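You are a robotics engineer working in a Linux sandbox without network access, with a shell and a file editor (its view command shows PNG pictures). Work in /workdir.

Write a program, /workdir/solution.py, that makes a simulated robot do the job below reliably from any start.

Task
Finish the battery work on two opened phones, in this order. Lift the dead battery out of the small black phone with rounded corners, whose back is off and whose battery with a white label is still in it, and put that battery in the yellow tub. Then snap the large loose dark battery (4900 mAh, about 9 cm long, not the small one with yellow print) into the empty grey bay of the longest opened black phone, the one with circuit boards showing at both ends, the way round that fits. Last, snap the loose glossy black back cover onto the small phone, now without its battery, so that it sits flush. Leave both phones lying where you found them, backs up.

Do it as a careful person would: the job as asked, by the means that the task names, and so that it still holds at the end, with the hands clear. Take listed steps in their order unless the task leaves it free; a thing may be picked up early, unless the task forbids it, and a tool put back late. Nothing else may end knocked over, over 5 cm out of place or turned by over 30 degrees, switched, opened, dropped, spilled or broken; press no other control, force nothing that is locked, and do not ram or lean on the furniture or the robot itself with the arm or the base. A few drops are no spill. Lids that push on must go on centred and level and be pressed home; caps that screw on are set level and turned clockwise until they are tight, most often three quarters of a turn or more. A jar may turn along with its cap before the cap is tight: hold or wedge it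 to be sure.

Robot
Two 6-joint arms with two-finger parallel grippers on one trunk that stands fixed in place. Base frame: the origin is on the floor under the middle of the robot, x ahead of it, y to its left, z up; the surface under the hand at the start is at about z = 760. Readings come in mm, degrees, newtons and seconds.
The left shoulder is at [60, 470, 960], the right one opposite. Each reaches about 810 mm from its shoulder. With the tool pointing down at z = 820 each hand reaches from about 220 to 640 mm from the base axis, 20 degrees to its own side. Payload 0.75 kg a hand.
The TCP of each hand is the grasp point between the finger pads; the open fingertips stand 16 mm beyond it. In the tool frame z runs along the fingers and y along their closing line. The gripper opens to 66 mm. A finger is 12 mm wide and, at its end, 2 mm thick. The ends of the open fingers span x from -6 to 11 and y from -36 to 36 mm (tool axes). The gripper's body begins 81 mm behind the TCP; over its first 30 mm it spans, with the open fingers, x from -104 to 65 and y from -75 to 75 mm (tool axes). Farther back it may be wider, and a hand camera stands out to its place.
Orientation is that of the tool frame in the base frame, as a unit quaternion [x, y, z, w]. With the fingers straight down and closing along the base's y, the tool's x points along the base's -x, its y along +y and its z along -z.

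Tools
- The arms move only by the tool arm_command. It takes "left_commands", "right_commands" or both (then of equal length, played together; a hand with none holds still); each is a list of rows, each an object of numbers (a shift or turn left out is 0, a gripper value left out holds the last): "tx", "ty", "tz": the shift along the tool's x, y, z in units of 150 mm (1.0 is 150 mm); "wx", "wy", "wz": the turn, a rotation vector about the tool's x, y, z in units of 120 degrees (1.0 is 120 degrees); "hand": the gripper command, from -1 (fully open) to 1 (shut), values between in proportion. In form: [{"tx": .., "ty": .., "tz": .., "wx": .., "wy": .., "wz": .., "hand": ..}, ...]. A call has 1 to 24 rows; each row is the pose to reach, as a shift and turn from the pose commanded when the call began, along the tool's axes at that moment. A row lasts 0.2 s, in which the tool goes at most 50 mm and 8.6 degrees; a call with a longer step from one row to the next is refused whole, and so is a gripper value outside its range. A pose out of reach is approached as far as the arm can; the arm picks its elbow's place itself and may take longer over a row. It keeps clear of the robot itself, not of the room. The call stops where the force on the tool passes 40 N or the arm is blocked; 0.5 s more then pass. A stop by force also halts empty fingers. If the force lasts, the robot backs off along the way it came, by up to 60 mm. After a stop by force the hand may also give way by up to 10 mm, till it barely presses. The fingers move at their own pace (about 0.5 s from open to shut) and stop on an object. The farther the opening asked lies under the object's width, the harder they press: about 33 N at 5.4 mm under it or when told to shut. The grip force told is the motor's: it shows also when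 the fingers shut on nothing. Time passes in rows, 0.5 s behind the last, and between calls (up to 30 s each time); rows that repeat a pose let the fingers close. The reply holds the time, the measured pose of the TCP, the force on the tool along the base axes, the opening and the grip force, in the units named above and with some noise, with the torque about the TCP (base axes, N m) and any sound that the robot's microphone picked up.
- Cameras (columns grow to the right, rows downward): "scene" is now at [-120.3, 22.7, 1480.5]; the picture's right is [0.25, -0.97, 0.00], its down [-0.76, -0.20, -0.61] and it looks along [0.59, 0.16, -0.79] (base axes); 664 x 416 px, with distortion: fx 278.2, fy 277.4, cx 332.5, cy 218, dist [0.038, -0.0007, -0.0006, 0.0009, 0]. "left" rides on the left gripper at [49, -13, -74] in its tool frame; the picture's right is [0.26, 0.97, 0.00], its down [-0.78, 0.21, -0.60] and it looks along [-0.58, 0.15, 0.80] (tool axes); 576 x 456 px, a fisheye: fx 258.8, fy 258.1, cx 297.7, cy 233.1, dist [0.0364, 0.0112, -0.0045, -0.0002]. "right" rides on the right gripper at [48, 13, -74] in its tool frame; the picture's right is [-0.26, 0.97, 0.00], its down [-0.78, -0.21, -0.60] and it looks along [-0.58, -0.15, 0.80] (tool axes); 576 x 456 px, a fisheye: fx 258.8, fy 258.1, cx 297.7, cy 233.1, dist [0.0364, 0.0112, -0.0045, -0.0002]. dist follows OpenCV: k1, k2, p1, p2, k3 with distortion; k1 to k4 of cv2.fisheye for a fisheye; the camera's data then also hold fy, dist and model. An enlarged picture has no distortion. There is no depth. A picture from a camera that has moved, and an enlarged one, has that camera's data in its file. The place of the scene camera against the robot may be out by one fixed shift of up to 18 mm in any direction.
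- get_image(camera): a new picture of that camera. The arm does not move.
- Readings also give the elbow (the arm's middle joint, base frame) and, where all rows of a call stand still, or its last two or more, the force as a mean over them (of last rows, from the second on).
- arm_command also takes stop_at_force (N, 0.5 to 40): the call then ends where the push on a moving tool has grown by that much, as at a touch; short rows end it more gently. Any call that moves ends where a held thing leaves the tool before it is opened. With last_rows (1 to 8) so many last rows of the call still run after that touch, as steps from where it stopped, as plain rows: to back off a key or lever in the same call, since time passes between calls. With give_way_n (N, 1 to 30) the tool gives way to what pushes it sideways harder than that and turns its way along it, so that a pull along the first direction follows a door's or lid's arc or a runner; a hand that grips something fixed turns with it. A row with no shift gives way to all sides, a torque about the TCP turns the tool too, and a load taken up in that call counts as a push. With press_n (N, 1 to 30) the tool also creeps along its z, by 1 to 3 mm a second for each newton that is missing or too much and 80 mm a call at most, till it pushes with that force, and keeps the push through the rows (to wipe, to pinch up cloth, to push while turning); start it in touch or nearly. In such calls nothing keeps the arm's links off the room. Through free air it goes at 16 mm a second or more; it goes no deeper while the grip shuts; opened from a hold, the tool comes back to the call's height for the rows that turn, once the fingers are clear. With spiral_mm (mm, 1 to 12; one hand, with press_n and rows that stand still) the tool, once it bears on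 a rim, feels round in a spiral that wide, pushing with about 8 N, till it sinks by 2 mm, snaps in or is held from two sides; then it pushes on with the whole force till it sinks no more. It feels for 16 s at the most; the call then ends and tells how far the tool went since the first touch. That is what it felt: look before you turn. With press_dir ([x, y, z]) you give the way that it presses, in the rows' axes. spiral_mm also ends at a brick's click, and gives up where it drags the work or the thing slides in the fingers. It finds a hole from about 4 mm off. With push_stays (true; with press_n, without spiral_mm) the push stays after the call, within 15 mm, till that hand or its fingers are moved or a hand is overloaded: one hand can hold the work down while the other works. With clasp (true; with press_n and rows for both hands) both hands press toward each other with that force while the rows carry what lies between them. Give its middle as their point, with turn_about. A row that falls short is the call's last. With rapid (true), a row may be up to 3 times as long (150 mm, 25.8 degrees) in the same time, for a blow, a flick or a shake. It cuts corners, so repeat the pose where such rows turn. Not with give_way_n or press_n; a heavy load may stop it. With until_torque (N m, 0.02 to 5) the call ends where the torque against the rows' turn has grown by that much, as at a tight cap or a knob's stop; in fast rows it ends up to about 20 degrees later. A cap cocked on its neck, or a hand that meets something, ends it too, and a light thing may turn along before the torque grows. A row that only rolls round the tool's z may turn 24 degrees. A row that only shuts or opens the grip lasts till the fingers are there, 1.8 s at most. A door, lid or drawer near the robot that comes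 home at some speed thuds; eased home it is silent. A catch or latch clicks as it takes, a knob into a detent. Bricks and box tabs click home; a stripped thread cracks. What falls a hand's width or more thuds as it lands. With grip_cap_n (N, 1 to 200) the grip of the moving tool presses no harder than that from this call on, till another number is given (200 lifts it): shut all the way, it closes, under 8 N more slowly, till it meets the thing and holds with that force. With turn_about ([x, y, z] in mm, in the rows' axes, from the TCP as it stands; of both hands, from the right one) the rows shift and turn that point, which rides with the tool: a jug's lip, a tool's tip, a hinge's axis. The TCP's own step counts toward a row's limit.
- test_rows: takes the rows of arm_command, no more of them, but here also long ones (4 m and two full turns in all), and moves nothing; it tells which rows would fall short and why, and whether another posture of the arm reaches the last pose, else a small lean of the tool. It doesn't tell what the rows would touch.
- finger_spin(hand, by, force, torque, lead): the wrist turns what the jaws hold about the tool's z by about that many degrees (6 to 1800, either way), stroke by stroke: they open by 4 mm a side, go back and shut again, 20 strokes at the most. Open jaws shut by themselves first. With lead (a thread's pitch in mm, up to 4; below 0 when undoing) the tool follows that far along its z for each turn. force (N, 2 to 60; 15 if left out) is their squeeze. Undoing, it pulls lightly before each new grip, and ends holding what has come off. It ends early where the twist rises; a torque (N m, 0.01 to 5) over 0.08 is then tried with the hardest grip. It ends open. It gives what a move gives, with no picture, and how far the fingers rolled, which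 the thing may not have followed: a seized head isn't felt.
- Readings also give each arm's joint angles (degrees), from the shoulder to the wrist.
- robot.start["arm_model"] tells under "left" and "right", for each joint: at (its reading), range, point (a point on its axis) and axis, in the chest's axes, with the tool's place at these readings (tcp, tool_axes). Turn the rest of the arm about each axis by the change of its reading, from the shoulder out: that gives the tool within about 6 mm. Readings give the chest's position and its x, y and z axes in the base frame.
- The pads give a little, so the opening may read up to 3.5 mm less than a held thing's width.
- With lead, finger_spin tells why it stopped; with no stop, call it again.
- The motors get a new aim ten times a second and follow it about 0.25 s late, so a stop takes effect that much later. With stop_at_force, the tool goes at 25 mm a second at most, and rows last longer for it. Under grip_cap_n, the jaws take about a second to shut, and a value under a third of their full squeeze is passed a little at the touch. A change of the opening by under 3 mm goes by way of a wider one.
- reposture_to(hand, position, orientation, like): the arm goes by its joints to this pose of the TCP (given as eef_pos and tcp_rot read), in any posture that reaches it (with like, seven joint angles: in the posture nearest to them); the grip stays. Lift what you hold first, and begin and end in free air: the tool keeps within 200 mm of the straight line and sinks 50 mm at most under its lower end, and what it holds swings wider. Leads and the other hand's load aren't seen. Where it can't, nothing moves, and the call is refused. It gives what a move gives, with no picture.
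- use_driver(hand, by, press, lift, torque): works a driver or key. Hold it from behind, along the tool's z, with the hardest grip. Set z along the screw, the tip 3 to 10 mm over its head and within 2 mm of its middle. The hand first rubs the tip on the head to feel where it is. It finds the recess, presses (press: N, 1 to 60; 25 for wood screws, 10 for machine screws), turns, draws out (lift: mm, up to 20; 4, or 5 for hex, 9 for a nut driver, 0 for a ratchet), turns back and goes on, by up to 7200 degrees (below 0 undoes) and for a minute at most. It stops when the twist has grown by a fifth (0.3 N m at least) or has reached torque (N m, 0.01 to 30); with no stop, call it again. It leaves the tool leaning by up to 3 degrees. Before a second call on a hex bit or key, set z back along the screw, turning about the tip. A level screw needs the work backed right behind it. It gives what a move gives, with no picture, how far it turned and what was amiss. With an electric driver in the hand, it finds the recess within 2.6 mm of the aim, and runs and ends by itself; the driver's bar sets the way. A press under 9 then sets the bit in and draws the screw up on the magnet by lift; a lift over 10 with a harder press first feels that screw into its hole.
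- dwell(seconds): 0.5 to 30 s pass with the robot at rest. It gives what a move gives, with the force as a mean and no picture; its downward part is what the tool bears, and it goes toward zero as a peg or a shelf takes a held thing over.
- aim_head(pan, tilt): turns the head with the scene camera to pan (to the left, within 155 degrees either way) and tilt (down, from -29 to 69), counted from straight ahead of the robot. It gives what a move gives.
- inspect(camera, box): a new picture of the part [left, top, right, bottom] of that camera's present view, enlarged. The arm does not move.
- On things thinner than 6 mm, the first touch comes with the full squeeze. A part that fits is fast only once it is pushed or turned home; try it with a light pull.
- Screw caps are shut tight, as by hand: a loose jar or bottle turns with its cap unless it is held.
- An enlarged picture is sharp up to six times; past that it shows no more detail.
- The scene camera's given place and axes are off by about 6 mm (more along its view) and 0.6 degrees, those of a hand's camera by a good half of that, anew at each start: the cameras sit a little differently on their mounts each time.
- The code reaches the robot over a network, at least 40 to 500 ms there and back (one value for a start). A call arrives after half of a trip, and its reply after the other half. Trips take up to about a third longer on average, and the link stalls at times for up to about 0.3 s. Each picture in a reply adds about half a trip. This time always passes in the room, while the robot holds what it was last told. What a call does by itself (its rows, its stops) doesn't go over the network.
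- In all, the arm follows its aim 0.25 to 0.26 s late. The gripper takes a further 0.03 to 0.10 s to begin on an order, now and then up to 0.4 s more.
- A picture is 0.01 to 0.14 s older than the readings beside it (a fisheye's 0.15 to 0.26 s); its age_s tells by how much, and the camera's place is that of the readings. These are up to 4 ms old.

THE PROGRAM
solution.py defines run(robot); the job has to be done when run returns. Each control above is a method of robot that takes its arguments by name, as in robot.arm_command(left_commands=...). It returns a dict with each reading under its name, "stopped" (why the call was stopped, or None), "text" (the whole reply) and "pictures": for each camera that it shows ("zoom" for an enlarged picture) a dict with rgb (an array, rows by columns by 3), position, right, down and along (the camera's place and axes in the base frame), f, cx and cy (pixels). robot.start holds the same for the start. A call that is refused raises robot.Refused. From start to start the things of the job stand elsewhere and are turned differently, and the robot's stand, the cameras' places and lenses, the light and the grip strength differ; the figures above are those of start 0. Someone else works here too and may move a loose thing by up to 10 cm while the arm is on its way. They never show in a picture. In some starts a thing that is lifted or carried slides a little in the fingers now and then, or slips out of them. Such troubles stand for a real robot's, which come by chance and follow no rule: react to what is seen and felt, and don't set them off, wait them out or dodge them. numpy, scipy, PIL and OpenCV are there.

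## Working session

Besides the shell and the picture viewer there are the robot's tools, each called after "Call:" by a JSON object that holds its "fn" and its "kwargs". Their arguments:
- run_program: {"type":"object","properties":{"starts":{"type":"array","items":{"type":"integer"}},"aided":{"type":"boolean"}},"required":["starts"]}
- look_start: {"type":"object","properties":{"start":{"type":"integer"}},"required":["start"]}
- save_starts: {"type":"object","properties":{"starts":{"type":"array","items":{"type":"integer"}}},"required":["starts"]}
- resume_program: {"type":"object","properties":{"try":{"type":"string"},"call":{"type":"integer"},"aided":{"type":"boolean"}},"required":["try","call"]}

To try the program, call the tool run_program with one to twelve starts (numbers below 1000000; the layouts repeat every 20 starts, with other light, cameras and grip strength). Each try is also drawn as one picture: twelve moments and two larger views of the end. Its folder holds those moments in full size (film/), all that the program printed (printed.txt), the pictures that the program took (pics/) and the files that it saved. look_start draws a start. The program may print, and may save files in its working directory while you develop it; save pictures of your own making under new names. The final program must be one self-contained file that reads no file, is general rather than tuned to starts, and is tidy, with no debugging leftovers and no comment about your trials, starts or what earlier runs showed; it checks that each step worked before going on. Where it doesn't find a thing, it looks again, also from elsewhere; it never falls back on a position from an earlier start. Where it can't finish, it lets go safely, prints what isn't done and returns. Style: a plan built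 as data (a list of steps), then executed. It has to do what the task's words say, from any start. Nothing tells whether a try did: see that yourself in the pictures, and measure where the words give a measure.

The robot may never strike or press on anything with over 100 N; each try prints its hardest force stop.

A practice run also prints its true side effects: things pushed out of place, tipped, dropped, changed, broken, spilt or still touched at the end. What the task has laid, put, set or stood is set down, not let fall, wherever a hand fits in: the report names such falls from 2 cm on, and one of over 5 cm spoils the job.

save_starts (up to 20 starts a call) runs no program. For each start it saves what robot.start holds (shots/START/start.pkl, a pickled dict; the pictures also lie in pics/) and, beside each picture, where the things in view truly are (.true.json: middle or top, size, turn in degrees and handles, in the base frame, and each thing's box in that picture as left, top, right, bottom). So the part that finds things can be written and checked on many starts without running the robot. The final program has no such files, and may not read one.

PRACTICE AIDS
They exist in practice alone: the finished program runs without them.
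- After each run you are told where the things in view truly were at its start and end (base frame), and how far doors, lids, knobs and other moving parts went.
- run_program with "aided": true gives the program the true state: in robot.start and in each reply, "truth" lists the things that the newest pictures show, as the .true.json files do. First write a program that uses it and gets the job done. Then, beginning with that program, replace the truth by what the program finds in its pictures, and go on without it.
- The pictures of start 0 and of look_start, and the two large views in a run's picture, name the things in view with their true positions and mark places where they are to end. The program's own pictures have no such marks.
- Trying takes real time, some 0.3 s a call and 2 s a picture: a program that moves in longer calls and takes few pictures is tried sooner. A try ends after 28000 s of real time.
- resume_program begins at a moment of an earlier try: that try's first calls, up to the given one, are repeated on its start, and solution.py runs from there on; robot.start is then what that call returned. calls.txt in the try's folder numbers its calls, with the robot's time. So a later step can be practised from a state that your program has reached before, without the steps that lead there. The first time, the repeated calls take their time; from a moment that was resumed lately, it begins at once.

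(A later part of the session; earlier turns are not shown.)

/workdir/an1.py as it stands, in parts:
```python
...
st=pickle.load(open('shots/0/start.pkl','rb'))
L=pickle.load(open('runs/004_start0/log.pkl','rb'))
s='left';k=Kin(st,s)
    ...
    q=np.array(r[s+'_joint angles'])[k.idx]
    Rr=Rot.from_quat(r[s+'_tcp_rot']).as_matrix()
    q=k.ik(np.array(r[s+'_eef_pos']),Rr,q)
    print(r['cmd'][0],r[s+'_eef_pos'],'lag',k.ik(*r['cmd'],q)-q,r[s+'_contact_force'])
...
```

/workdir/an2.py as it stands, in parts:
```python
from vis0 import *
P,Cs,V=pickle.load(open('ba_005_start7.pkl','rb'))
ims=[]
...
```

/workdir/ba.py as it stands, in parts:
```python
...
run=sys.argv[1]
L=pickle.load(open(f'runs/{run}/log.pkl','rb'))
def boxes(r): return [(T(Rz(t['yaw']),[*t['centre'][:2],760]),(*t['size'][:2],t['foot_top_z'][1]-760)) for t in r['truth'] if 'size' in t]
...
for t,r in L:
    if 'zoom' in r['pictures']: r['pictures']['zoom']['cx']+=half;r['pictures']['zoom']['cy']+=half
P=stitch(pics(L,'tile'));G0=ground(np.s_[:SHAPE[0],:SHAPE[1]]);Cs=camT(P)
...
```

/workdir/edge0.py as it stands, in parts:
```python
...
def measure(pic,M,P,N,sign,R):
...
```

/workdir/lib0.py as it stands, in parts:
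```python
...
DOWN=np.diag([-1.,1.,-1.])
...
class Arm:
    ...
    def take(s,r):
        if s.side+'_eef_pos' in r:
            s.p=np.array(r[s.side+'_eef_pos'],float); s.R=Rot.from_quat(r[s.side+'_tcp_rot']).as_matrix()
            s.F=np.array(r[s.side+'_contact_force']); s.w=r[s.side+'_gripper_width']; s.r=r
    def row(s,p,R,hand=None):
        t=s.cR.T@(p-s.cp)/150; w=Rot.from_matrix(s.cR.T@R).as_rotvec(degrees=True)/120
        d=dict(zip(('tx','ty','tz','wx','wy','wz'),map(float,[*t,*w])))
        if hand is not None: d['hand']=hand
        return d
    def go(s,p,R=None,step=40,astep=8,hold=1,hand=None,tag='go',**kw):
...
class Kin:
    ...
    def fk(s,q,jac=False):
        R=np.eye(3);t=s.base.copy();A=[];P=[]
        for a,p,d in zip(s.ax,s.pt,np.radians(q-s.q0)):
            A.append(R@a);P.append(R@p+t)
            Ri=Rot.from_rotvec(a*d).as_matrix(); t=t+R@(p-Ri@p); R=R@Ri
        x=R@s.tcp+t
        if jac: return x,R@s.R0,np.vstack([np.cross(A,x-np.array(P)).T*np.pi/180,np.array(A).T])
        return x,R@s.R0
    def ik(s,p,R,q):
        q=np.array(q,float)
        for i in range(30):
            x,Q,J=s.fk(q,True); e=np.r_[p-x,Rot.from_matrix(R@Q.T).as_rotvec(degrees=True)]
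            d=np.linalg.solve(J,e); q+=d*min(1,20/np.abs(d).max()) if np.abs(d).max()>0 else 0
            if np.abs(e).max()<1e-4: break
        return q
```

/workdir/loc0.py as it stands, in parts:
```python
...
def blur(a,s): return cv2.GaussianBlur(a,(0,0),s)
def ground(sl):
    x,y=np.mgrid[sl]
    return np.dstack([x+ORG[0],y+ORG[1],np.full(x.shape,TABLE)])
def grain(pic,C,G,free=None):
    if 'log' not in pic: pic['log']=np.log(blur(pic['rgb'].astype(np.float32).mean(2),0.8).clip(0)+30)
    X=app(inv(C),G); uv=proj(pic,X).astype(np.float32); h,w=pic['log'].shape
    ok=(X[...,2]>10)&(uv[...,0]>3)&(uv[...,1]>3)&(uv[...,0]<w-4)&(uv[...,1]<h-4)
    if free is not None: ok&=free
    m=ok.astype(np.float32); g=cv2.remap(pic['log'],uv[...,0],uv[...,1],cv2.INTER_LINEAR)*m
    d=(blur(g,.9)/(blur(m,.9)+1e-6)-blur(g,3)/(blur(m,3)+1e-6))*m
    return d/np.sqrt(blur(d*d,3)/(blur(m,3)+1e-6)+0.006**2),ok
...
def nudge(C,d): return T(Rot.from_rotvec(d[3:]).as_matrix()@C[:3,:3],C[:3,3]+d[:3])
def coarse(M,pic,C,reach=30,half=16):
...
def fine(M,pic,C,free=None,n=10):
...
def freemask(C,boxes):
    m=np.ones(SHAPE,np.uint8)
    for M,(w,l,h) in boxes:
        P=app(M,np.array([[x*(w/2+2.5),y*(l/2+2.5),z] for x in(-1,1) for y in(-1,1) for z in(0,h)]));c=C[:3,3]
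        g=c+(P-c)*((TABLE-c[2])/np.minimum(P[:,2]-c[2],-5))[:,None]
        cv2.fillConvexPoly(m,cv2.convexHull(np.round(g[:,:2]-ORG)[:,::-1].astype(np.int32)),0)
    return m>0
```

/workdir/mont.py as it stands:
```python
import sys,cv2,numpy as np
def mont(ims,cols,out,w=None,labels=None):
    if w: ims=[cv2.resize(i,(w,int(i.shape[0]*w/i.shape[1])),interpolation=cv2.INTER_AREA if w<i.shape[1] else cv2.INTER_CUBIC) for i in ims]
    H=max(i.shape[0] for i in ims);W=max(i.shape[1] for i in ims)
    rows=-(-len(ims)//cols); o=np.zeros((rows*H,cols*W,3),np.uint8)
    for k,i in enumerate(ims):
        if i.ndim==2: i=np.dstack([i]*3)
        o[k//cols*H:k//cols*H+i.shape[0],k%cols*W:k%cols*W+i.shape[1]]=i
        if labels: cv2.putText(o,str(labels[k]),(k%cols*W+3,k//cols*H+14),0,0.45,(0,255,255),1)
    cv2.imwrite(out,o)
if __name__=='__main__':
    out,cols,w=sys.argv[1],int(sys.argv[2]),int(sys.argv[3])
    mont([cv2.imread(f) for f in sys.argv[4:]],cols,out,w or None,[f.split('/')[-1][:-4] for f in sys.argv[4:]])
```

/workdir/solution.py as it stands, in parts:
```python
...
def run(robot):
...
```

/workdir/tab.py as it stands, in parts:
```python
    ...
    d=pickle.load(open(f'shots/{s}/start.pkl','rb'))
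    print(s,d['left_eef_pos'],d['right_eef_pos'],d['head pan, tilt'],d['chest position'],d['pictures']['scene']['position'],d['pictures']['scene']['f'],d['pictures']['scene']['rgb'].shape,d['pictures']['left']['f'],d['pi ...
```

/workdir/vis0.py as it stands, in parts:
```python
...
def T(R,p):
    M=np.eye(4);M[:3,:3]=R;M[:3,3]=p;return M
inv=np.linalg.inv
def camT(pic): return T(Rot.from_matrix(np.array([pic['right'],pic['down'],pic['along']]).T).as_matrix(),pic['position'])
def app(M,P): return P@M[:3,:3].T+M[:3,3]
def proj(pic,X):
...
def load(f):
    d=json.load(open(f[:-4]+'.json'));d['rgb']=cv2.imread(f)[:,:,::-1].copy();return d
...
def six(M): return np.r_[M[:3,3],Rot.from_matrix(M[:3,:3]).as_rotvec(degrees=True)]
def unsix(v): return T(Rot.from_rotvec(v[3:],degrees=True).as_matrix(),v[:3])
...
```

View /workdir/v/a.png

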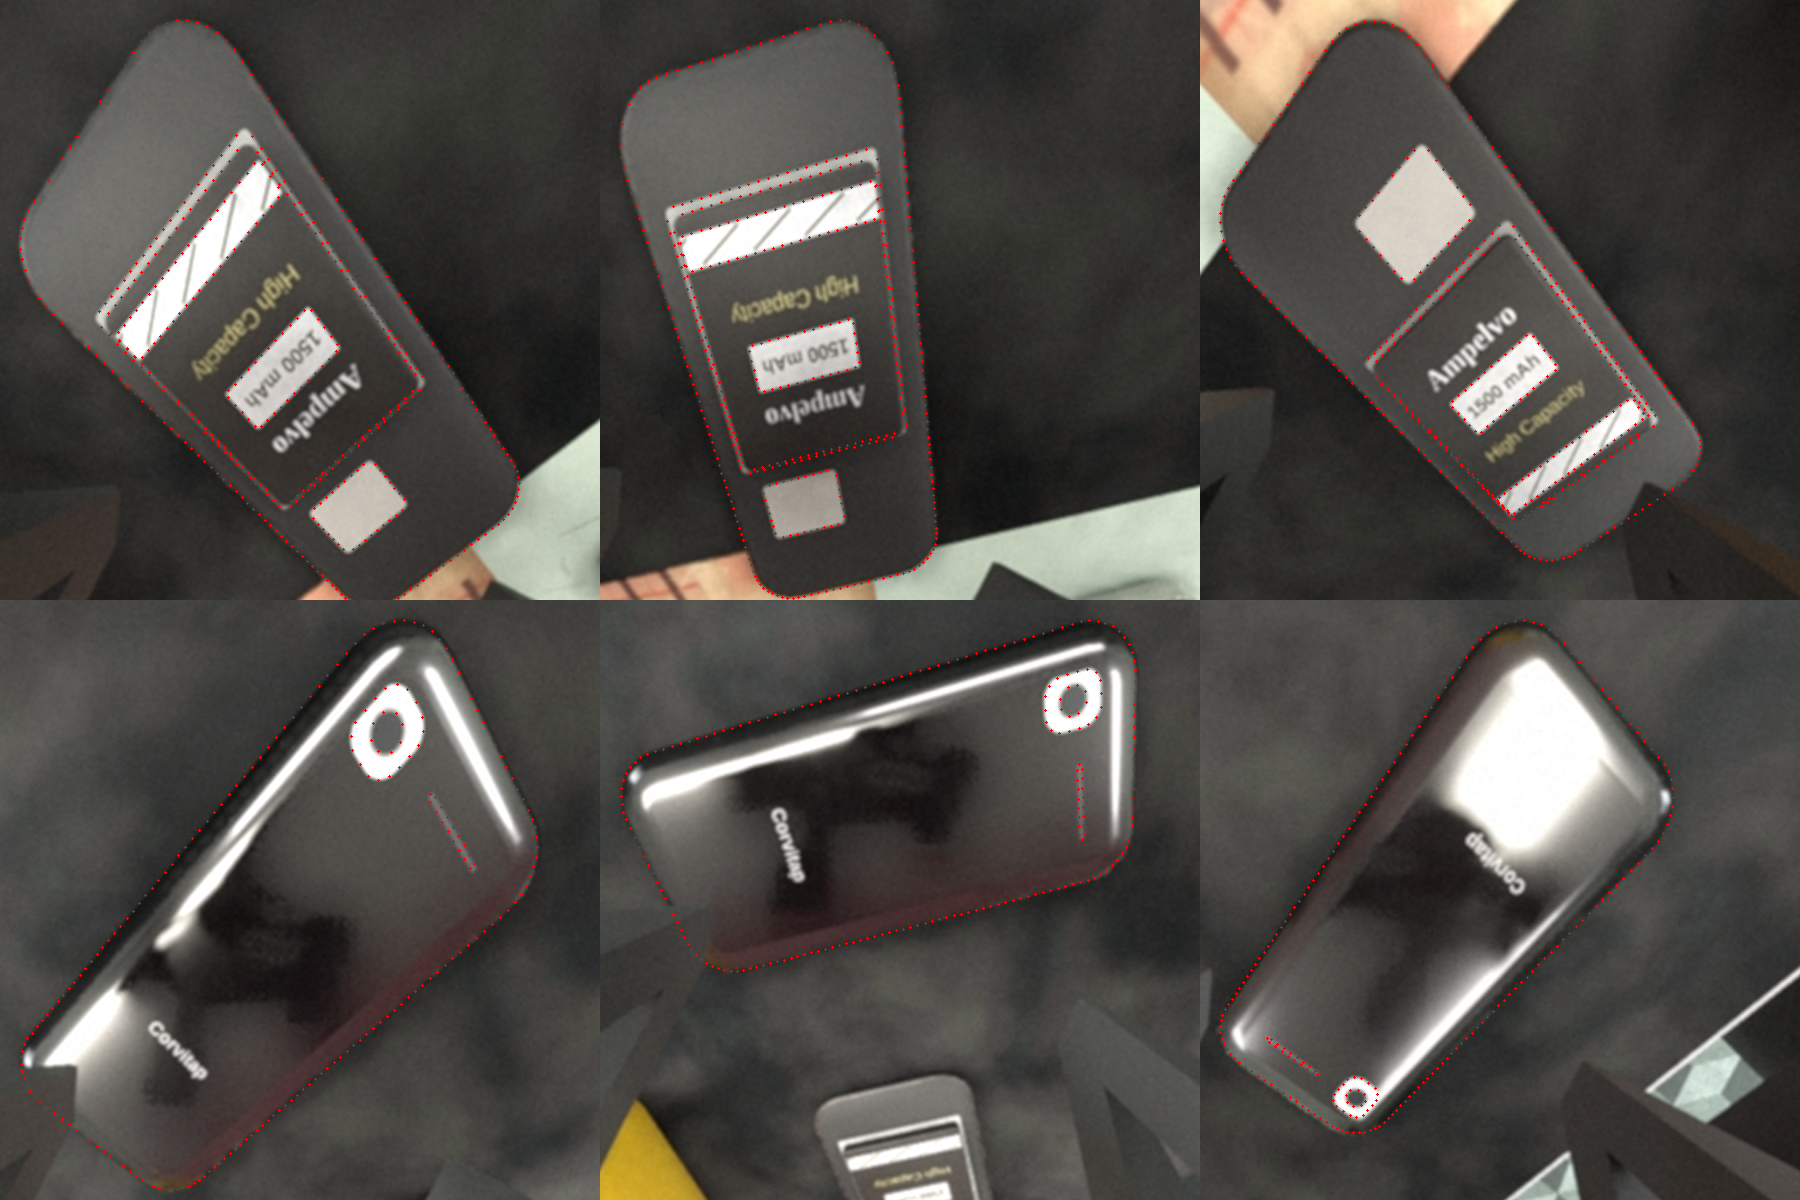

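```bash
cd /workdir; python3 cal.py "[1.010,1.0235]" > o.txt & cat > fcal.py <<'E'
from loc0 import *
from scipy.optimize import least_squares
def frame(pic,M,P,Tn):
    u=proj(pic,app(M,P));t=proj(pic,app(M,P+.1*Tn))-u;t/=np.linalg.norm(t,axis=1)[:,None]+1e-12
    return u,t,np.c_[-t[:,1],t[:,0]]
import edge0;edge0.frame=frame;measure=edge0.measure
def fingers(par,w):
    hw,dl,th,ox,oy,ix,iy=par;P=[];Tn=[]
    for s in(1,-1):
        y=w/2+dl
        c=np.array([[hw+ox*14,y+th+oy*14,2],[hw,y+th,16],[hw,y,16],[-hw,y,16],[-hw-ix*16,y+iy*16,0]])*[1,s,1]
        for a,b,n in zip(c,c[1:],(14,1,12,14)):
            for k in (np.arange(n)+1)/(n+1):P.append(a+(b-a)*k);Tn.append((b-a)*s)
    Tn=np.array(Tn);return np.array(P),Tn/np.linalg.norm(Tn,axis=1)[:,None]
V=[];cams={}
for run in('005_start0','005_start7','004_start0'):
    L=pickle.load(open(f'runs/{run}/log.pkl','rb'));k=0
    for t,r in L:
        if t=='hand':last=r
        if t=='fing':
            side='left' if k<3 or run[2]=='4' else 'right';k+=1;p=r['pictures']['zoom'];w=last[side+'_gripper_width']
            tool=T(Rot.from_quat(last[side+'_tcp_rot']).as_matrix(),last[side+'_eef_pos']);key=(run[4:],side)
            if key not in cams:cams[key]=inv(tool)@camT(p);print(key,six(cams[key]))
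            if w>10:V.append((list(cams).index(key),p,w))
            else: print('closed',w)
C0=list(cams.values());par=np.array([6,-.5,1.5,.2,.55,.2,.03]);dC=np.zeros((4,6))
for c in range(4):
    best=[]
    vs=[v for v in V if v[0]==c][:2];gs=[blur(np.log(v[1]['rgb'][...,0]+20.),3) for v in vs];fs=[fingers(par,v[2]) for v in vs]
    for d in np.mgrid[-12:13,-10:11,-12:13:2].reshape(3,-1).T:
        sc=0
        for (_,p,w),g,F in zip(vs,gs,fs):
            u,t,n=frame(p,inv(T(np.eye(3),d)@C0[c]),*F);a=(u+3*n).astype(int).clip(0,575);b=(u-3*n).astype(int).clip(0,575);sc+=np.abs((g[a[:,1],a[:,0]]-g[b[:,1],b[:,0]]).sum())
        best.append((sc,tuple(d)))
    dC[c,:3]=max(best)[1]
CM=lambda c,d:inv(nudge(C0[c],np.r_[d[:3],np.radians(d[3:])]))
for R in(14,10,6,4,3):
    ms=[measure(p,CM(c,dC[c]),*fingers(par,w),np.zeros(82),R*max(1,p['f']/700)) for c,p,w in V]
    def f(x,raw=False):
        d=x[7:].reshape(4,6)
        r=[((proj(p,app(CM(c,d[c]),fingers(x[:7],w)[0]))-m[0])*m[1]).sum(1)*m[2] for (c,p,w),m in zip(V,ms)]
        if raw:return r
        return np.concatenate(r+[d[:,3:].ravel()/.3*.3,d[:,:3].ravel()*.02])
    x=least_squares(f,np.r_[par,dC.ravel()],loss='soft_l1',f_scale=.3).x;par=x[:7];dC=x[7:].reshape(4,6)
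print(par.round(3).tolist());print(dC);print([(c,w,np.abs(r[r!=0]).mean().round(2)) for (c,p,w),r in zip(V,f(x,True))])
ims=[]
for c,p,w in V[:8]:
    im=p['rgb'][:,:,::-1].copy()
    for a in proj(p,app(CM(c,dC[c]),fingers(par,w)[0])):cv2.circle(im,tuple(np.round(a).astype(int)),1,(0,0,255),-1)
    ims.append(im[80:350])
mont(ims,3,'v/a.png')
E
python3 fcal.py; wait; cat o.txt
```

```text
('start0', 'left') [ 49.05 -12.65 -73.87 -31.12 -23.91  72.58]
closed 0.0
('start0', 'right') [ 47.96  12.3  -73.89 -25.54 -33.25 100.91]
closed 0.0
('start7', 'left') [ 48.   -12.86 -73.97 -31.2  -23.99  72.56]
closed 0.0
('start7', 'right') [ 49.36  13.29 -73.54 -25.67 -33.45 100.82]
closed 0.0
closed 0.0
closed 0.0
[5.005, -0.208, 1.585, 0.193, 0.462, 0.34, 0.091]
[[-4.74  4.45  6.26 -0.26 -0.09  0.2 ]
 [-1.72  0.15  2.71  0.13 -0.23  0.08]
 [-3.05 -1.4  -2.8  -0.08 -0.22  0.12]
 [-8.57 -5.34  4.74 -0.52  0.15  0.12]]
[(0, 33.1, np.float64(0.19)), (0, 65.9, np.float64(0.18)), (1, 33.1, np.float64(0.13)), (1, 65.9, np.float64(0.14)), (2, 33.0, np.float64(0.29)), (2, 66.0, np.float64(0.24)), (3, 33.0, np.float64(0.23)), (3, 66.0, np.float64(0.2)), (0, 65.9, np.float64(0.1)), (0, 65.9, np.float64(0.31)), (0, 65.9, np.float64(0.16)), (0, 33.1, np.float64(0.17)), (0, 33.1, np.float64(0.35))]
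black smartphone [[408.04, 101.48, -89.82], [456.26, 153.46, -89.65]]
   [ -0.    -0.    55.26 120.06  11.9    3.56] med 0.16 w 0.88
   [ 8.07 30.11 20.33 16.33  1.    4.1 ] med 0.19 w 0.94
   [  0.09 -11.97  44.26  58.24   1.     4.62] med 0.17 w 0.74
   [ 0.05 -7.93 24.3  10.32 -0.    8.42] med 0.23 w 0.95
   [  0.02 -32.95  41.03   6.26  -0.     8.39] med 0.21 w 0.95
   [  0.05 -11.91  42.18  55.22   1.5    6.45] med 0.21 w 0.79
black back cover [[266.52, 121.0, 0.33], [312.73, 172.64, 0.53]]
   [ -0.     0.    56.44 120.89  12.36   1.58] med 0.34 w 0.81
   [-14.97  45.3   10.75  12.27   3.9    6.01] med 0.23 w 0.86
   [-15.15  45.37   5.88   5.9    3.1    5.99] med 0.14 w 0.85
   [ 6.43 46.3  17.09  1.12  0.01  5.98] med 0.1 w 0.58
large phone battery [[257.37, -202.03, 0.19], [304.75, -154.7, 0.38]]
   [-0.   -0.   62.3  88.42  2.81  4.42] med 0.08 w 0.91
   [-11.14 -38.06  10.81  12.35  -0.     4.73] med 0.13 w 0.92
   [ 3.03 -9.99  9.58  9.58  4.86  4.43] med 0.05 w 0.91
   [-25.02 -12.99   5.35   5.38   2.73   4.35] med 0.08 w 0.9
   [15.15 28.    5.72  5.7   1.    4.37] med 0.14 w 0.83
opened smartphone [[346.53, -305.83, 13.55], [440.68, -293.79, -153.73]]
   [  0.     0.    74.29 163.36   9.47   7.6 ] med 0.1 w 0.7
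   [ -0.01  -0.02  69.82 158.87   7.49   7.41] med 0.11 w 0.7
   [ -1.97 -11.02  62.86  88.66   2.73   3.04] med 0.14 w 0.77
   [-13.96  71.95  15.33   8.39   2.26   7.65] med 0.13 w 0.54
   [-24.01  39.05  12.2    6.28   0.5    7.35] med 0.12 w 0.57
   [ 3.03 60.98 11.31 12.41  2.85  7.25] med 0.14 w 0.61
   [ 3.02 40.    7.3  11.42  2.25  7.21] med 0.12 w 0.65
   [-4.97 38.99  3.93  9.37  1.5   7.25] med 0.12 w 0.64
   [20.09 36.04 11.17  4.27  0.5   6.56] med 0.07 w 0.66
   [-17.29  57.06  27.72  24.31   0.     7.14] med 0.23 w 0.44
   [-20.98 -66.02  17.29  13.3    2.31   7.06] med 0.09 w 0.92
   [ -2.99 -71.03  10.26   8.35   1.72   7.5 ] med 0.17 w 0.9
   [  0.06 -68.14  65.21  19.15   3.29   5.06] med 0.17 w 0.73
scale [1.0103 1.0238] [1.0094 1.0227] [1.0102 1.0239]
```

View /workdir/v/a.png

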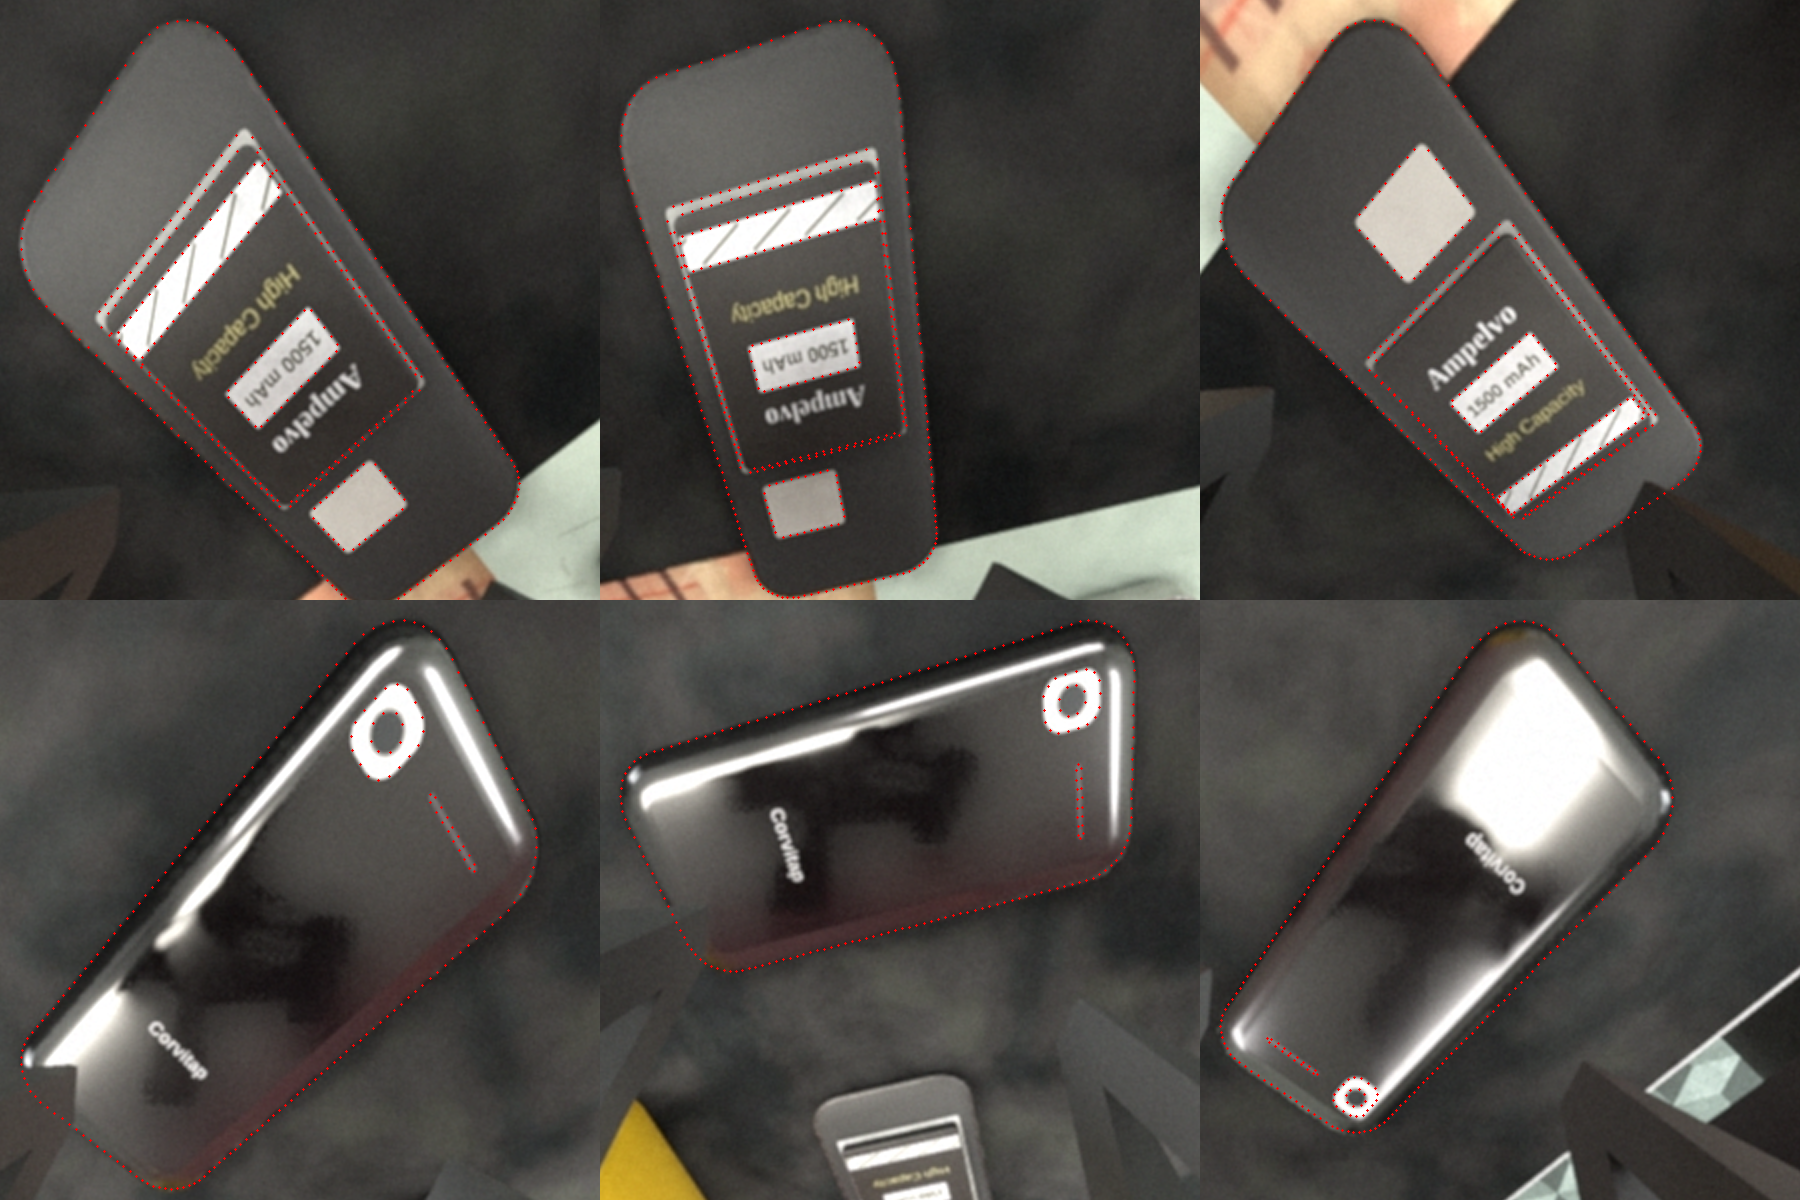

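```bash
cd /workdir; cat > an4.py <<'E'
from loc0 import *
P,Cs,V=pickle.load(open('ba_005_start0.pkl','rb'))
L=pickle.load(open('runs/004_start0/log.pkl','rb'))
st=pickle.load(open('shots/0/start.pkl','rb'));k=Kin(st,'left')
tr=pickle.load(open('runs/005_start0/log.pkl','rb'))[0][1]
bx=[(T(Rz(t['yaw']),[*t['centre'][:2],760]),(t['size'][0]+6,t['size'][1]+6,t['foot_top_z'][1]-760)) for t in tr['truth'] if 'size' in t]
G0=ground(np.s_[:SHAPE[0],:SHAPE[1]]);M,okM=grain(P,Cs,G0,freemask(Cs,bx))
CT=unsix(np.array([49.05,-12.65,-73.87-16,-31.12,-23.91,72.58]));E=None;A=[];B=[];i=0
for t,r in L:
    if t=='step':
        last=r;q=k.ik(np.array(r['left_eef_pos']),Rot.from_quat(r['left_tcp_rot']).as_matrix(),np.array(r['left_joint angles'])[k.idx]);lag=k.ik(*r['cmd'],q)-q
        J=k.fk(q,True)[2];A.append(lag);B.append(J[:3].T@np.array(r['left_contact_force'])*180/np.pi/1000+J[3:].T@np.array(r['left_ft_torque']))
    if t=='zoom':
        p=r['pictures']['zoom'];p['cx']-=.5;p['cy']-=.5;C0=camT(p)
        C=C0@E if E is not None else coarse(M,p,coarse(M,p,C0,40)[0],8)[0]
        C,_=fine(M,p,C,freemask(C,bx)&okM,20);E=inv(C0)@C
        C=C.copy();C[:3,3]=(C[:3,3]-[456.26,153.46,760])/1.0235+[460,150,760]
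        a,b=C@inv(CT),C0@inv(CT);i+=1
        if i%2:print(last['cmd'][0],b[:3,3],a[:3,3]-b[:3,3],six(a@inv(b))[3:])
A=np.array(A);B=np.array(B)
for j in range(6):print(j,np.polyfit(A[:,j],B[:,j],1),np.corrcoef(A[:,j],B[:,j])[0,1].round(2))
E
python3 an4.py
```

```text
[460.  150.  828.5] [461.75 148.7  819.14] [ 2.84 -1.73 -7.43] [ 2.75 -3.89 -5.43]
[460.  150.  825.5] [461.65 148.66 816.78] [ 3.11 -1.99 -7.39] [ 2.64 -3.93 -5.46]
[460.  150.  822.5] [462.12 148.34 812.47] [ 2.85 -1.94 -7.34] [ 2.66 -3.95 -5.49]
[460.  150.  819.5] [462.33 148.02 809.42] [ 2.95 -2.1  -6.94] [ 2.6  -3.97 -5.53]
[460.  150.  816.5] [462.27 147.96 806.6 ] [ 2.82 -2.09 -7.62] [ 2.63 -3.95 -5.56]
[460.  150.  813.5] [461.58 148.21 802.61] [ 2.9  -1.96 -7.51] [ 2.67 -3.95 -5.6 ]
[460.  150.  813.5] [461.49 148.43 801.82] [ 2.9  -2.08 -7.49] [ 2.62 -3.89 -5.6 ]
[460.  150.  816.5] [461.3  148.61 801.28] [ 2.9  -1.98 -7.48] [ 2.61 -3.9  -5.61]
[460.  150.  819.5] [459.87 149.79 801.2 ] [ 3.03 -1.93 -7.61] [ 2.6  -3.93 -5.63]
[460.  150.  822.5] [459.26 150.46 800.98] [ 2.88 -1.88 -7.22] [ 2.61 -3.92 -5.63]
[460.  150.  825.5] [458.31 151.2  801.89] [ 3.   -1.8  -7.55] [ 2.61 -3.92 -5.61]
[460.  150.  828.5] [457.48 151.88 802.42] [ 2.9  -1.65 -7.47] [ 2.59 -3.91 -5.59]
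[459. 150. 830.] [457.22 151.97 803.45] [ 2.84 -1.53 -7.65] [ 2.62 -3.91 -5.58]
[457. 150. 830.] [454.97 152.84 802.01] [ 3.1  -1.74 -7.64] [ 2.57 -3.9  -5.6 ]
[455. 150. 830.] [454.03 151.92 801.64] [ 2.85 -1.61 -7.58] [ 2.56 -3.9  -5.62]
[453. 150. 830.] [452.04 152.41 800.17] [ 2.99 -1.64 -7.42] [ 2.56 -3.87 -5.65]
[453. 150. 830.] [451.08 152.47 799.85] [ 2.88 -1.52 -7.48] [ 2.53 -3.84 -5.66]
[455. 150. 830.] [450.98 152.4  800.59] [ 3.13 -1.68 -7.61] [ 2.54 -3.85 -5.67]
[457. 150. 830.] [453.53 150.56 803.61] [ 2.78 -1.75 -7.72] [ 2.58 -3.93 -5.63]
[459. 150. 830.] [454.44 149.85 805.09] [ 2.9  -1.62 -7.7 ] [ 2.6  -3.91 -5.58]
[461. 150. 830.] [457.58 149.82 807.93] [ 2.62 -1.87 -7.73] [ 2.62 -3.9  -5.56]
[463. 150. 830.] [458.81 150.46 808.69] [ 2.83 -1.88 -7.56] [ 2.63 -3.91 -5.55]
[465. 150. 830.] [461.71 149.65 811.96] [ 3.08 -1.77 -7.49] [ 2.62 -3.93 -5.5 ]
[467. 150. 830.] [464.16 148.95 814.  ] [ 2.64 -1.98 -7.25] [ 2.67 -3.91 -5.48]
[468. 149. 830.] [466.87 148.   817.18] [ 3.   -1.79 -7.42] [ 2.69 -3.96 -5.38]
[468. 147. 830.] [468.2  146.85 817.15] [ 3.   -1.74 -7.43] [ 2.71 -3.94 -5.36]
[468. 145. 830.] [468.62 145.4  817.95] [ 2.99 -1.9  -7.22] [ 2.7  -3.95 -5.33]
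[468. 143. 830.] [469.22 143.61 817.35] [ 3.02 -1.81 -7.65] [ 2.67 -3.97 -5.33]
[468. 143. 830.] [469.54 142.18 816.96] [ 2.8  -1.66 -7.27] [ 2.66 -3.97 -5.32]
[468. 145. 830.] [469.48 142.34 816.53] [ 2.76 -1.7  -7.25] [ 2.66 -3.99 -5.33]
[468. 147. 830.] [467.12 144.49 813.8 ] [ 2.92 -1.76 -7.69] [ 2.67 -3.93 -5.37]
[468. 149. 830.] [467.13 146.94 811.57] [ 3.12 -1.43 -7.42] [ 2.67 -3.94 -5.42]
[468. 151. 830.] [467.9  148.68 811.07] [ 2.78 -1.93 -7.49] [ 2.69 -3.92 -5.46]
[468. 153. 830.] [465.86 151.12 807.28] [ 3.07 -1.58 -7.39] [ 2.68 -3.9  -5.49]
[468. 155. 830.] [464.51 154.08 804.6 ] [ 3.03 -1.61 -7.54] [ 2.66 -3.89 -5.54]
[468. 157. 830.] [464.19 157.22 802.27] [ 2.99 -1.63 -7.46] [ 2.64 -3.86 -5.57]
0 [-1.43  0.05] -0.57
1 [-0.3   0.08] -0.12
2 [-7.83  2.42] -0.84
3 [-0.38 -0.08] -0.12
4 [5.82 1.7 ] 0.64
5 [-0.11  0.01] -0.69
```

```bash
cd /workdir; cat > solution.py <<'E'
import sys; sys.path.insert(0,'/workdir')
from vis0 import *
import io,contextlib
def run(robot):
  t0=time.time();rng=np.random.default_rng(0);out=[]
  with contextlib.redirect_stdout(io.StringIO()):
    for side,p in(('left',[460,150,840]),('right',[270,-200,840])):
        A=Arm(robot,side);K=Kin(robot.start,side);A.go(p,DOWN)
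        rq=lambda:K.ik(A.p,A.R,np.array(A.r[side+'_joint angles'])[K.idx])
        q0=rq();mid=np.array([0,-.6,.1,0,-.15,0]);half=np.array([.2,1.1,.6,.3,.4,.3])
        for i in range(180):
            q=rq();n=(1,3,10)[i%3]
            sg=np.where(np.abs(q-q0)>.7,np.sign(q0-q),rng.choice([-1,1],6));a=mid+sg*(half*rng.uniform(.3,1.2,6)+rng.uniform(0,.3,6))
            P=[K.fk(q+a)]*n+[K.fk(q+mid)]
            r=robot.arm_command(**{side+'_commands':[A.row(*x) for x in P]});A.cp,A.cR=P[-1];A.take(r)
            out.append(np.r_[side=='right',n,a,rq()-q])
    np.save('pulse.npy',out)
  print(time.time()-t0)
E
cat > plot.py <<'E'
import numpy as np,cv2
def scat(x,y,c,xl,yl,w=290,h=290,title=''):
    im=np.full((h,w,3),255,np.uint8);f=lambda a,b:(int((a-xl[0])/(xl[1]-xl[0])*w),int(h-(b-yl[0])/(yl[1]-yl[0])*h))
    for a in np.arange(np.ceil(xl[0]/xl[2])*xl[2],xl[1],xl[2]):cv2.line(im,f(a,yl[0]),f(a,yl[1]),(220,)*3 if abs(a)>1e-6 else(99,)*3);cv2.putText(im,'%g'%round(a,2),(f(a,0)[0],h-3),0,.3,(0,0,0))
    for b in np.arange(np.ceil(yl[0]/yl[2])*yl[2],yl[1],yl[2]):cv2.line(im,f(xl[0],b),f(xl[1],b),(220,)*3 if abs(b)>1e-6 else(99,)*3);cv2.putText(im,'%g'%round(b,2),(1,f(0,b)[1]),0,.3,(0,0,0))
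    for a,b,k in zip(x,y,c):cv2.circle(im,f(a,b),2,[(255,0,0),(0,160,0),(0,0,255),(0,0,0)][int(k)],-1)
    cv2.putText(im,title,(40,12),0,.4,(0,0,0));cv2.rectangle(im,(0,0),(w-1,h-1),(0,0,0));return im
E
```

```text
(no output)
```

Call:
{"fn": "run_program", "kwargs": {"starts": [0], "aided": true}}

```text
start 0: the program ran to its end; ended at 680 s after 362 calls; force stops 0; side effects: none; picture: runs/006_start0/film.png
truly, at the start (base frame, mm): black smartphone middle [460.0, 150.0, 762.0], turned -90.0 degrees; old phone battery middle [448.0, 150.0, 766.0], turned -90.0 degrees; yellow dead cell tub middle [420.0, 10.0, 790.0], turned -90.0 degrees; opened smartphone middle [461.0, -190.0, 764.0], turned -157.0 degrees; large phone battery middle [310.0, -150.0, 762.0], turned 0.0 degrees; black back cover middle [320.0, 170.0, 763.0], turned 0.0 degrees; white phone frame middle [627.0, -219.0, 764.0], turned -63.0 degrees; steel screw tray middle [575.0, 220.0, 766.0], turned -86.0 degrees; white tablet middle [689.0, -24.0, 773.0], turned -95.0 degrees; black tablet middle [702.0, -34.0, 764.0], turned -93.0 degrees
truly, at the end (base frame, mm): black smartphone middle [460.0, 150.0, 762.0], turned -90.0 degrees; old phone battery middle [448.0, 150.0, 766.0], turned -90.0 degrees; yellow dead cell tub middle [420.0, 10.0, 790.0], turned -90.0 degrees; opened smartphone middle [461.0, -190.0, 764.0], turned -157.0 degrees; large phone battery middle [310.0, -150.0, 762.0], turned 0.0 degrees; black back cover middle [320.0, 170.0, 763.0], turned 0.0 degrees; steel screw tray middle [575.0, 220.0, 766.0], turned -86.0 degrees; white tablet middle [689.0, -24.0, 773.0], turned -95.0 degrees; black tablet middle [702.0, -34.0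, 764.0], turned -93.0 degrees; red socket switch middle [600.0, 403.0, 798.0], turned to -12.0 degrees (shut -12.0, open 12.0); white phone frame middle [627.0, -219.0, 764.0], turned -63.0 degrees; purple wire middle [824.0, 156.0, 762.0]; stripped donor phone middle [800.0, 300.0, 763.0], turned -15.0 degrees; main circuit board middle [641.0, -368.0, 761.0], turned -91.0 degrees
truly, parts that move: red socket switch turns from -12 (shut) to 12 (open) degrees: -12 at the start, -12 to -12 on the way, -12 at the end
480.50237917900085
```

```bash
cd /workdir; python3 -c "
from plot import *;from mont import mont
d=np.load('runs/006_start0/pulse.npy');ims=[]
for s in(0,1):
  e=d[d[:,0]==s]
  for j in range(6):
    ims.append(scat(e[:,2+j],e[:,8+j],np.searchsorted([1,3,10],e[:,1]),(e[:,2+j].min()-.05,e[:,2+j].max()+.05,.5 if j in(1,2) else .2),(-.7,.7,.2),400,330,f'{s} j{j}'))
mont(ims,4,'v/a.png')"
```

```text
(no output)
```

View /workdir/v/a.png

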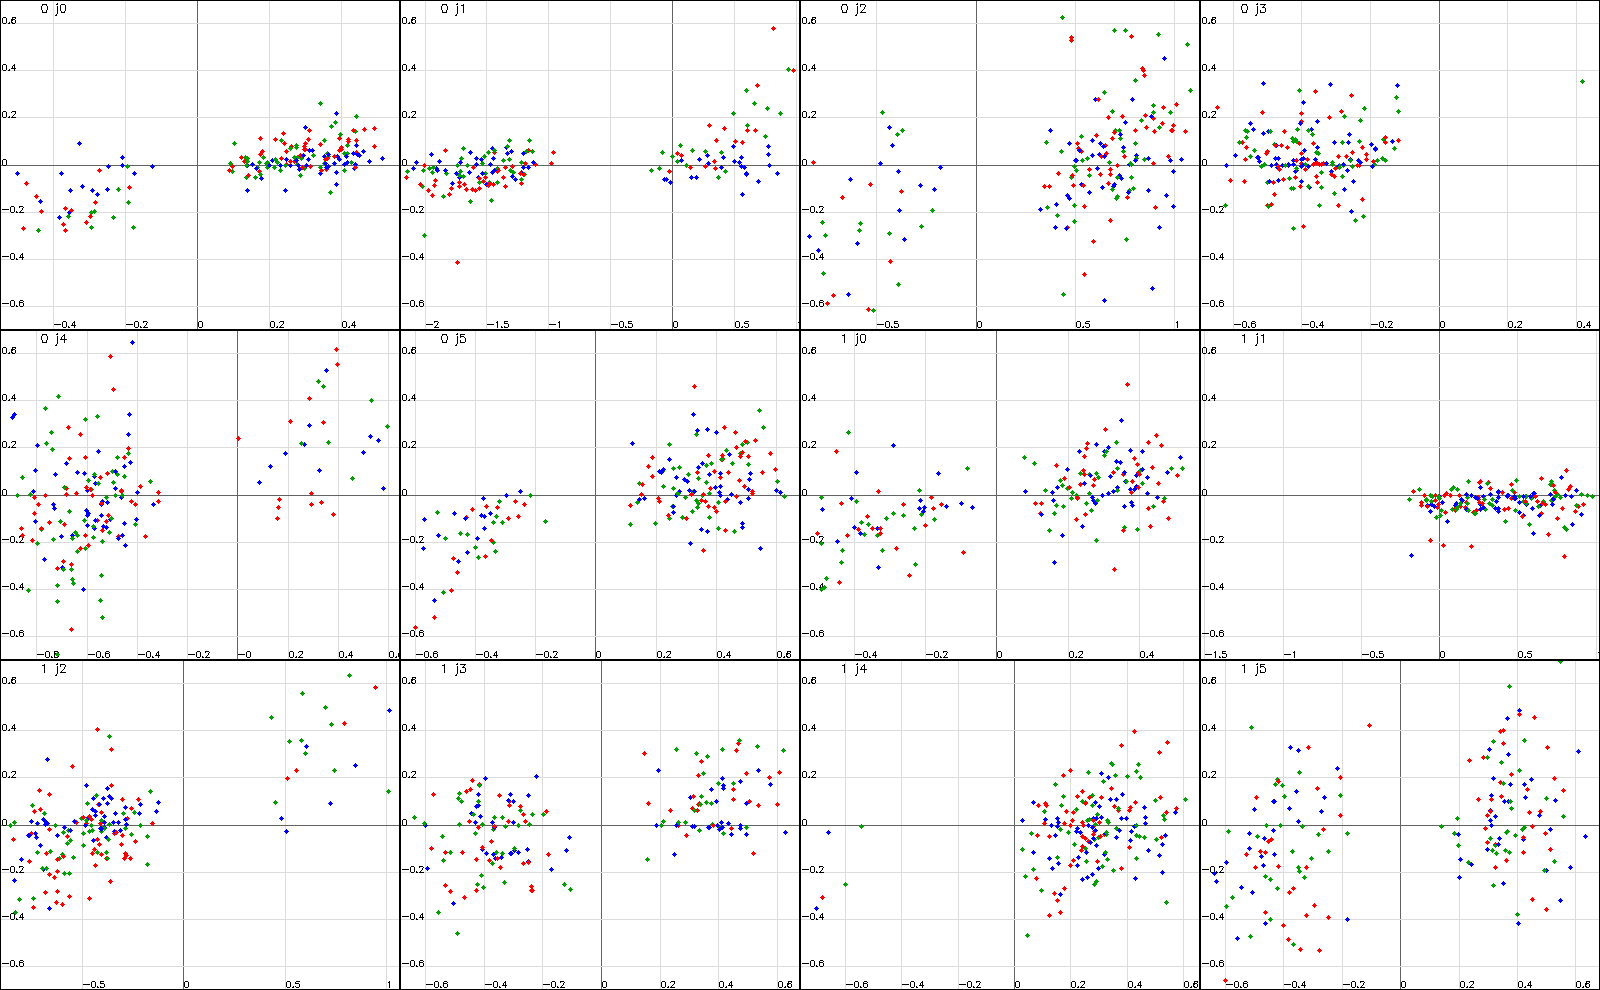

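```bash
cd /workdir; cat > an1.py <<'E'
from plot import *;from vis0 import *
d=np.load('runs/006_start0/pulse.npy');ims=[]
for s in(0,1):
  e=d[d[:,0]==s];q=np.cumsum(e[:,8:],0)
  for js in((0,1,2),(3,4,5)):
    ims.append(scat(np.tile(np.arange(180),3),q[:,js].T.ravel(),np.repeat([0,1,2],180),(0,180,20),(-7,7,1),450,330,f'{s} {js}'))
mont(ims,4,'v/a.png')
st=pickle.load(open('shots/0/start.pkl','rb'))
L=pickle.load(open('runs/004_start0/log.pkl','rb'))
s='left';k=Kin(st,s)
CT=unsix(np.array([49.05,-12.65,-73.87,-31.12,-23.91,72.58]))
n=0;Q=[]
for tag,r in L:
    if tag=='step':
        q0=np.array(r[s+'_joint angles'])[k.idx]
        q=k.ik(np.array(r[s+'_eef_pos']),Rot.from_quat(r[s+'_tcp_rot']).as_matrix(),q0);c=k.ik(*r['cmd'],q);ch=r['chest position']
    if tag=='zoom':
        M=camT(r['pictures']['zoom'])@inv(CT);q2=k.ik(M[:3,3],M[:3,:3],q);n+=1;Q.append(q2)
        if 8<n<30:print(c[:5],q0,q2,ch)
Q=np.array(Q)
for st_ in(360/4096,.1): print(np.abs(np.exp(2j*np.pi*Q/st_).mean(0)))
E
python3 an1.py
```

```text
[38.66 41.13 74.67  0.03 64.25] [38.6 40.8 74.1  0.4 64.7 38.5] [38.55 40.78 74.04  0.38 64.69 38.48] [-0.1, -0.1, 960.0]
[38.66 41.27 74.72  0.03 64.05] [38.6 40.9 74.2  0.4 64.4 38.5] [38.56 40.84 74.23  0.39 64.36 38.49] [-0.1, -0.1, 960.0]
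[38.66 41.4  74.78  0.03 63.86] [38.6 41.1 74.2  0.4 64.3 38.5] [38.57 41.11 74.26  0.38 64.29 38.5 ] [-0.1, -0.1, 960.0]
[38.66 41.54 74.83  0.03 63.66] [38.6 41.2 74.3  0.4 64.3 38.5] [38.57 41.15 74.28  0.38 64.21 38.5 ] [-0.1, -0.1, 960.0]
[38.66 41.4  74.78  0.03 63.86] [38.6 41.2 74.3  0.3 64.3 38.5] [38.56 41.15 74.35  0.36 64.16 38.49] [-0.1, -0.1, 960.0]
[38.66 41.27 74.72  0.03 64.05] [38.6 41.2 74.3  0.3 64.2 38.5] [38.57 41.16 74.37  0.36 64.16 38.51] [-0.1, -0.1, 960.0]
[38.66 41.13 74.67  0.03 64.25] [38.6 41.2 74.3  0.3 64.3 38.5] [38.56 41.2  74.37  0.36 64.17 38.5 ] [-0.1, -0.1, 960.0]
[38.66 40.99 74.61  0.03 64.44] [38.6 41.2 74.3  0.3 64.5 38.5] [38.55 41.19 74.42  0.38 64.4  38.5 ] [-0.1, -0.1, 960.0]
[38.66 40.86 74.54  0.03 64.64] [38.6 41.2 74.3  0.3 64.7 38.5] [38.55 41.21 74.37  0.38 64.66 38.5 ] [-0.1, -0.1, 960.0]
[38.66 40.72 74.48  0.03 64.84] [38.6 41.3 74.3  0.3 64.8 38.5] [38.56 41.2  74.37  0.38 64.76 38.51] [-0.1, -0.1, 960.0]
[38.66 40.59 74.42  0.03 65.04] [38.6 41.2 74.3  0.3 65.  38.5] [38.54 41.24 74.35  0.36 64.9  38.5 ] [-0.1, -0.1, 960.0]
[38.66 40.46 74.35  0.03 65.23] [38.6 41.2 74.3  0.3 65.3 38.5] [38.53 41.22 74.28  0.37 65.3  38.48] [-0.1, -0.1, 960.0]
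[38.66 40.33 74.28  0.03 65.43] [38.6 41.2 74.2  0.3 65.5 38.5] [38.54 41.19 74.25  0.37 65.41 38.49] [-0.1, -0.1, 960.0]
[38.66 40.19 74.21  0.03 65.63] [38.6 41.2 74.2  0.3 65.6 38.5] [38.54 41.22 74.15  0.37 65.6  38.49] [-0.1, -0.1, 960.0]
[38.66 40.06 74.14  0.03 65.84] [38.6 41.2 74.1  0.3 65.9 38.5] [38.55 41.21 74.12  0.34 65.89 38.5 ] [-0.1, -0.1, 960.0]
[38.66 39.94 74.07  0.03 66.04] [38.6 41.2 74.1  0.3 66.2 38.5] [38.55 41.18 74.03  0.35 66.18 38.49] [-0.1, -0.1, 960.0]
[38.73 39.79 74.35  0.03 65.91] [38.6 41.2 74.   0.3 66.2 38.5] [38.55 41.15 74.01  0.36 66.19 38.49] [-0.1, -0.1, 960.0]
[38.8  39.64 74.63  0.03 65.78] [38.6 41.1 74.1  0.3 66.2 38.6] [38.63 41.11 74.08  0.35 66.16 38.58] [-0.1, -0.1, 960.0]
[38.87 39.49 74.91  0.03 65.65] [38.6 41.1 74.5  0.3 66.1 38.6] [38.63 41.04 74.53  0.36 66.05 38.57] [-0.1, -0.1, 960.0]
[38.94 39.34 75.18  0.03 65.52] [38.8 41.1 74.6  0.3 66.  38.7] [38.77 41.07 74.57  0.36 65.94 38.73] [-0.1, -0.1, 960.0]
[39.01 39.19 75.46  0.03 65.39] [38.8 41.  74.7  0.3 65.9 38.7] [38.78 41.02 74.65  0.36 65.91 38.72] [-0.1, -0.1, 960.0]
[0.14 0.09 0.13 0.39 0.06 0.24]
[0.43 0.09 0.2  0.45 0.14 0.31]
```

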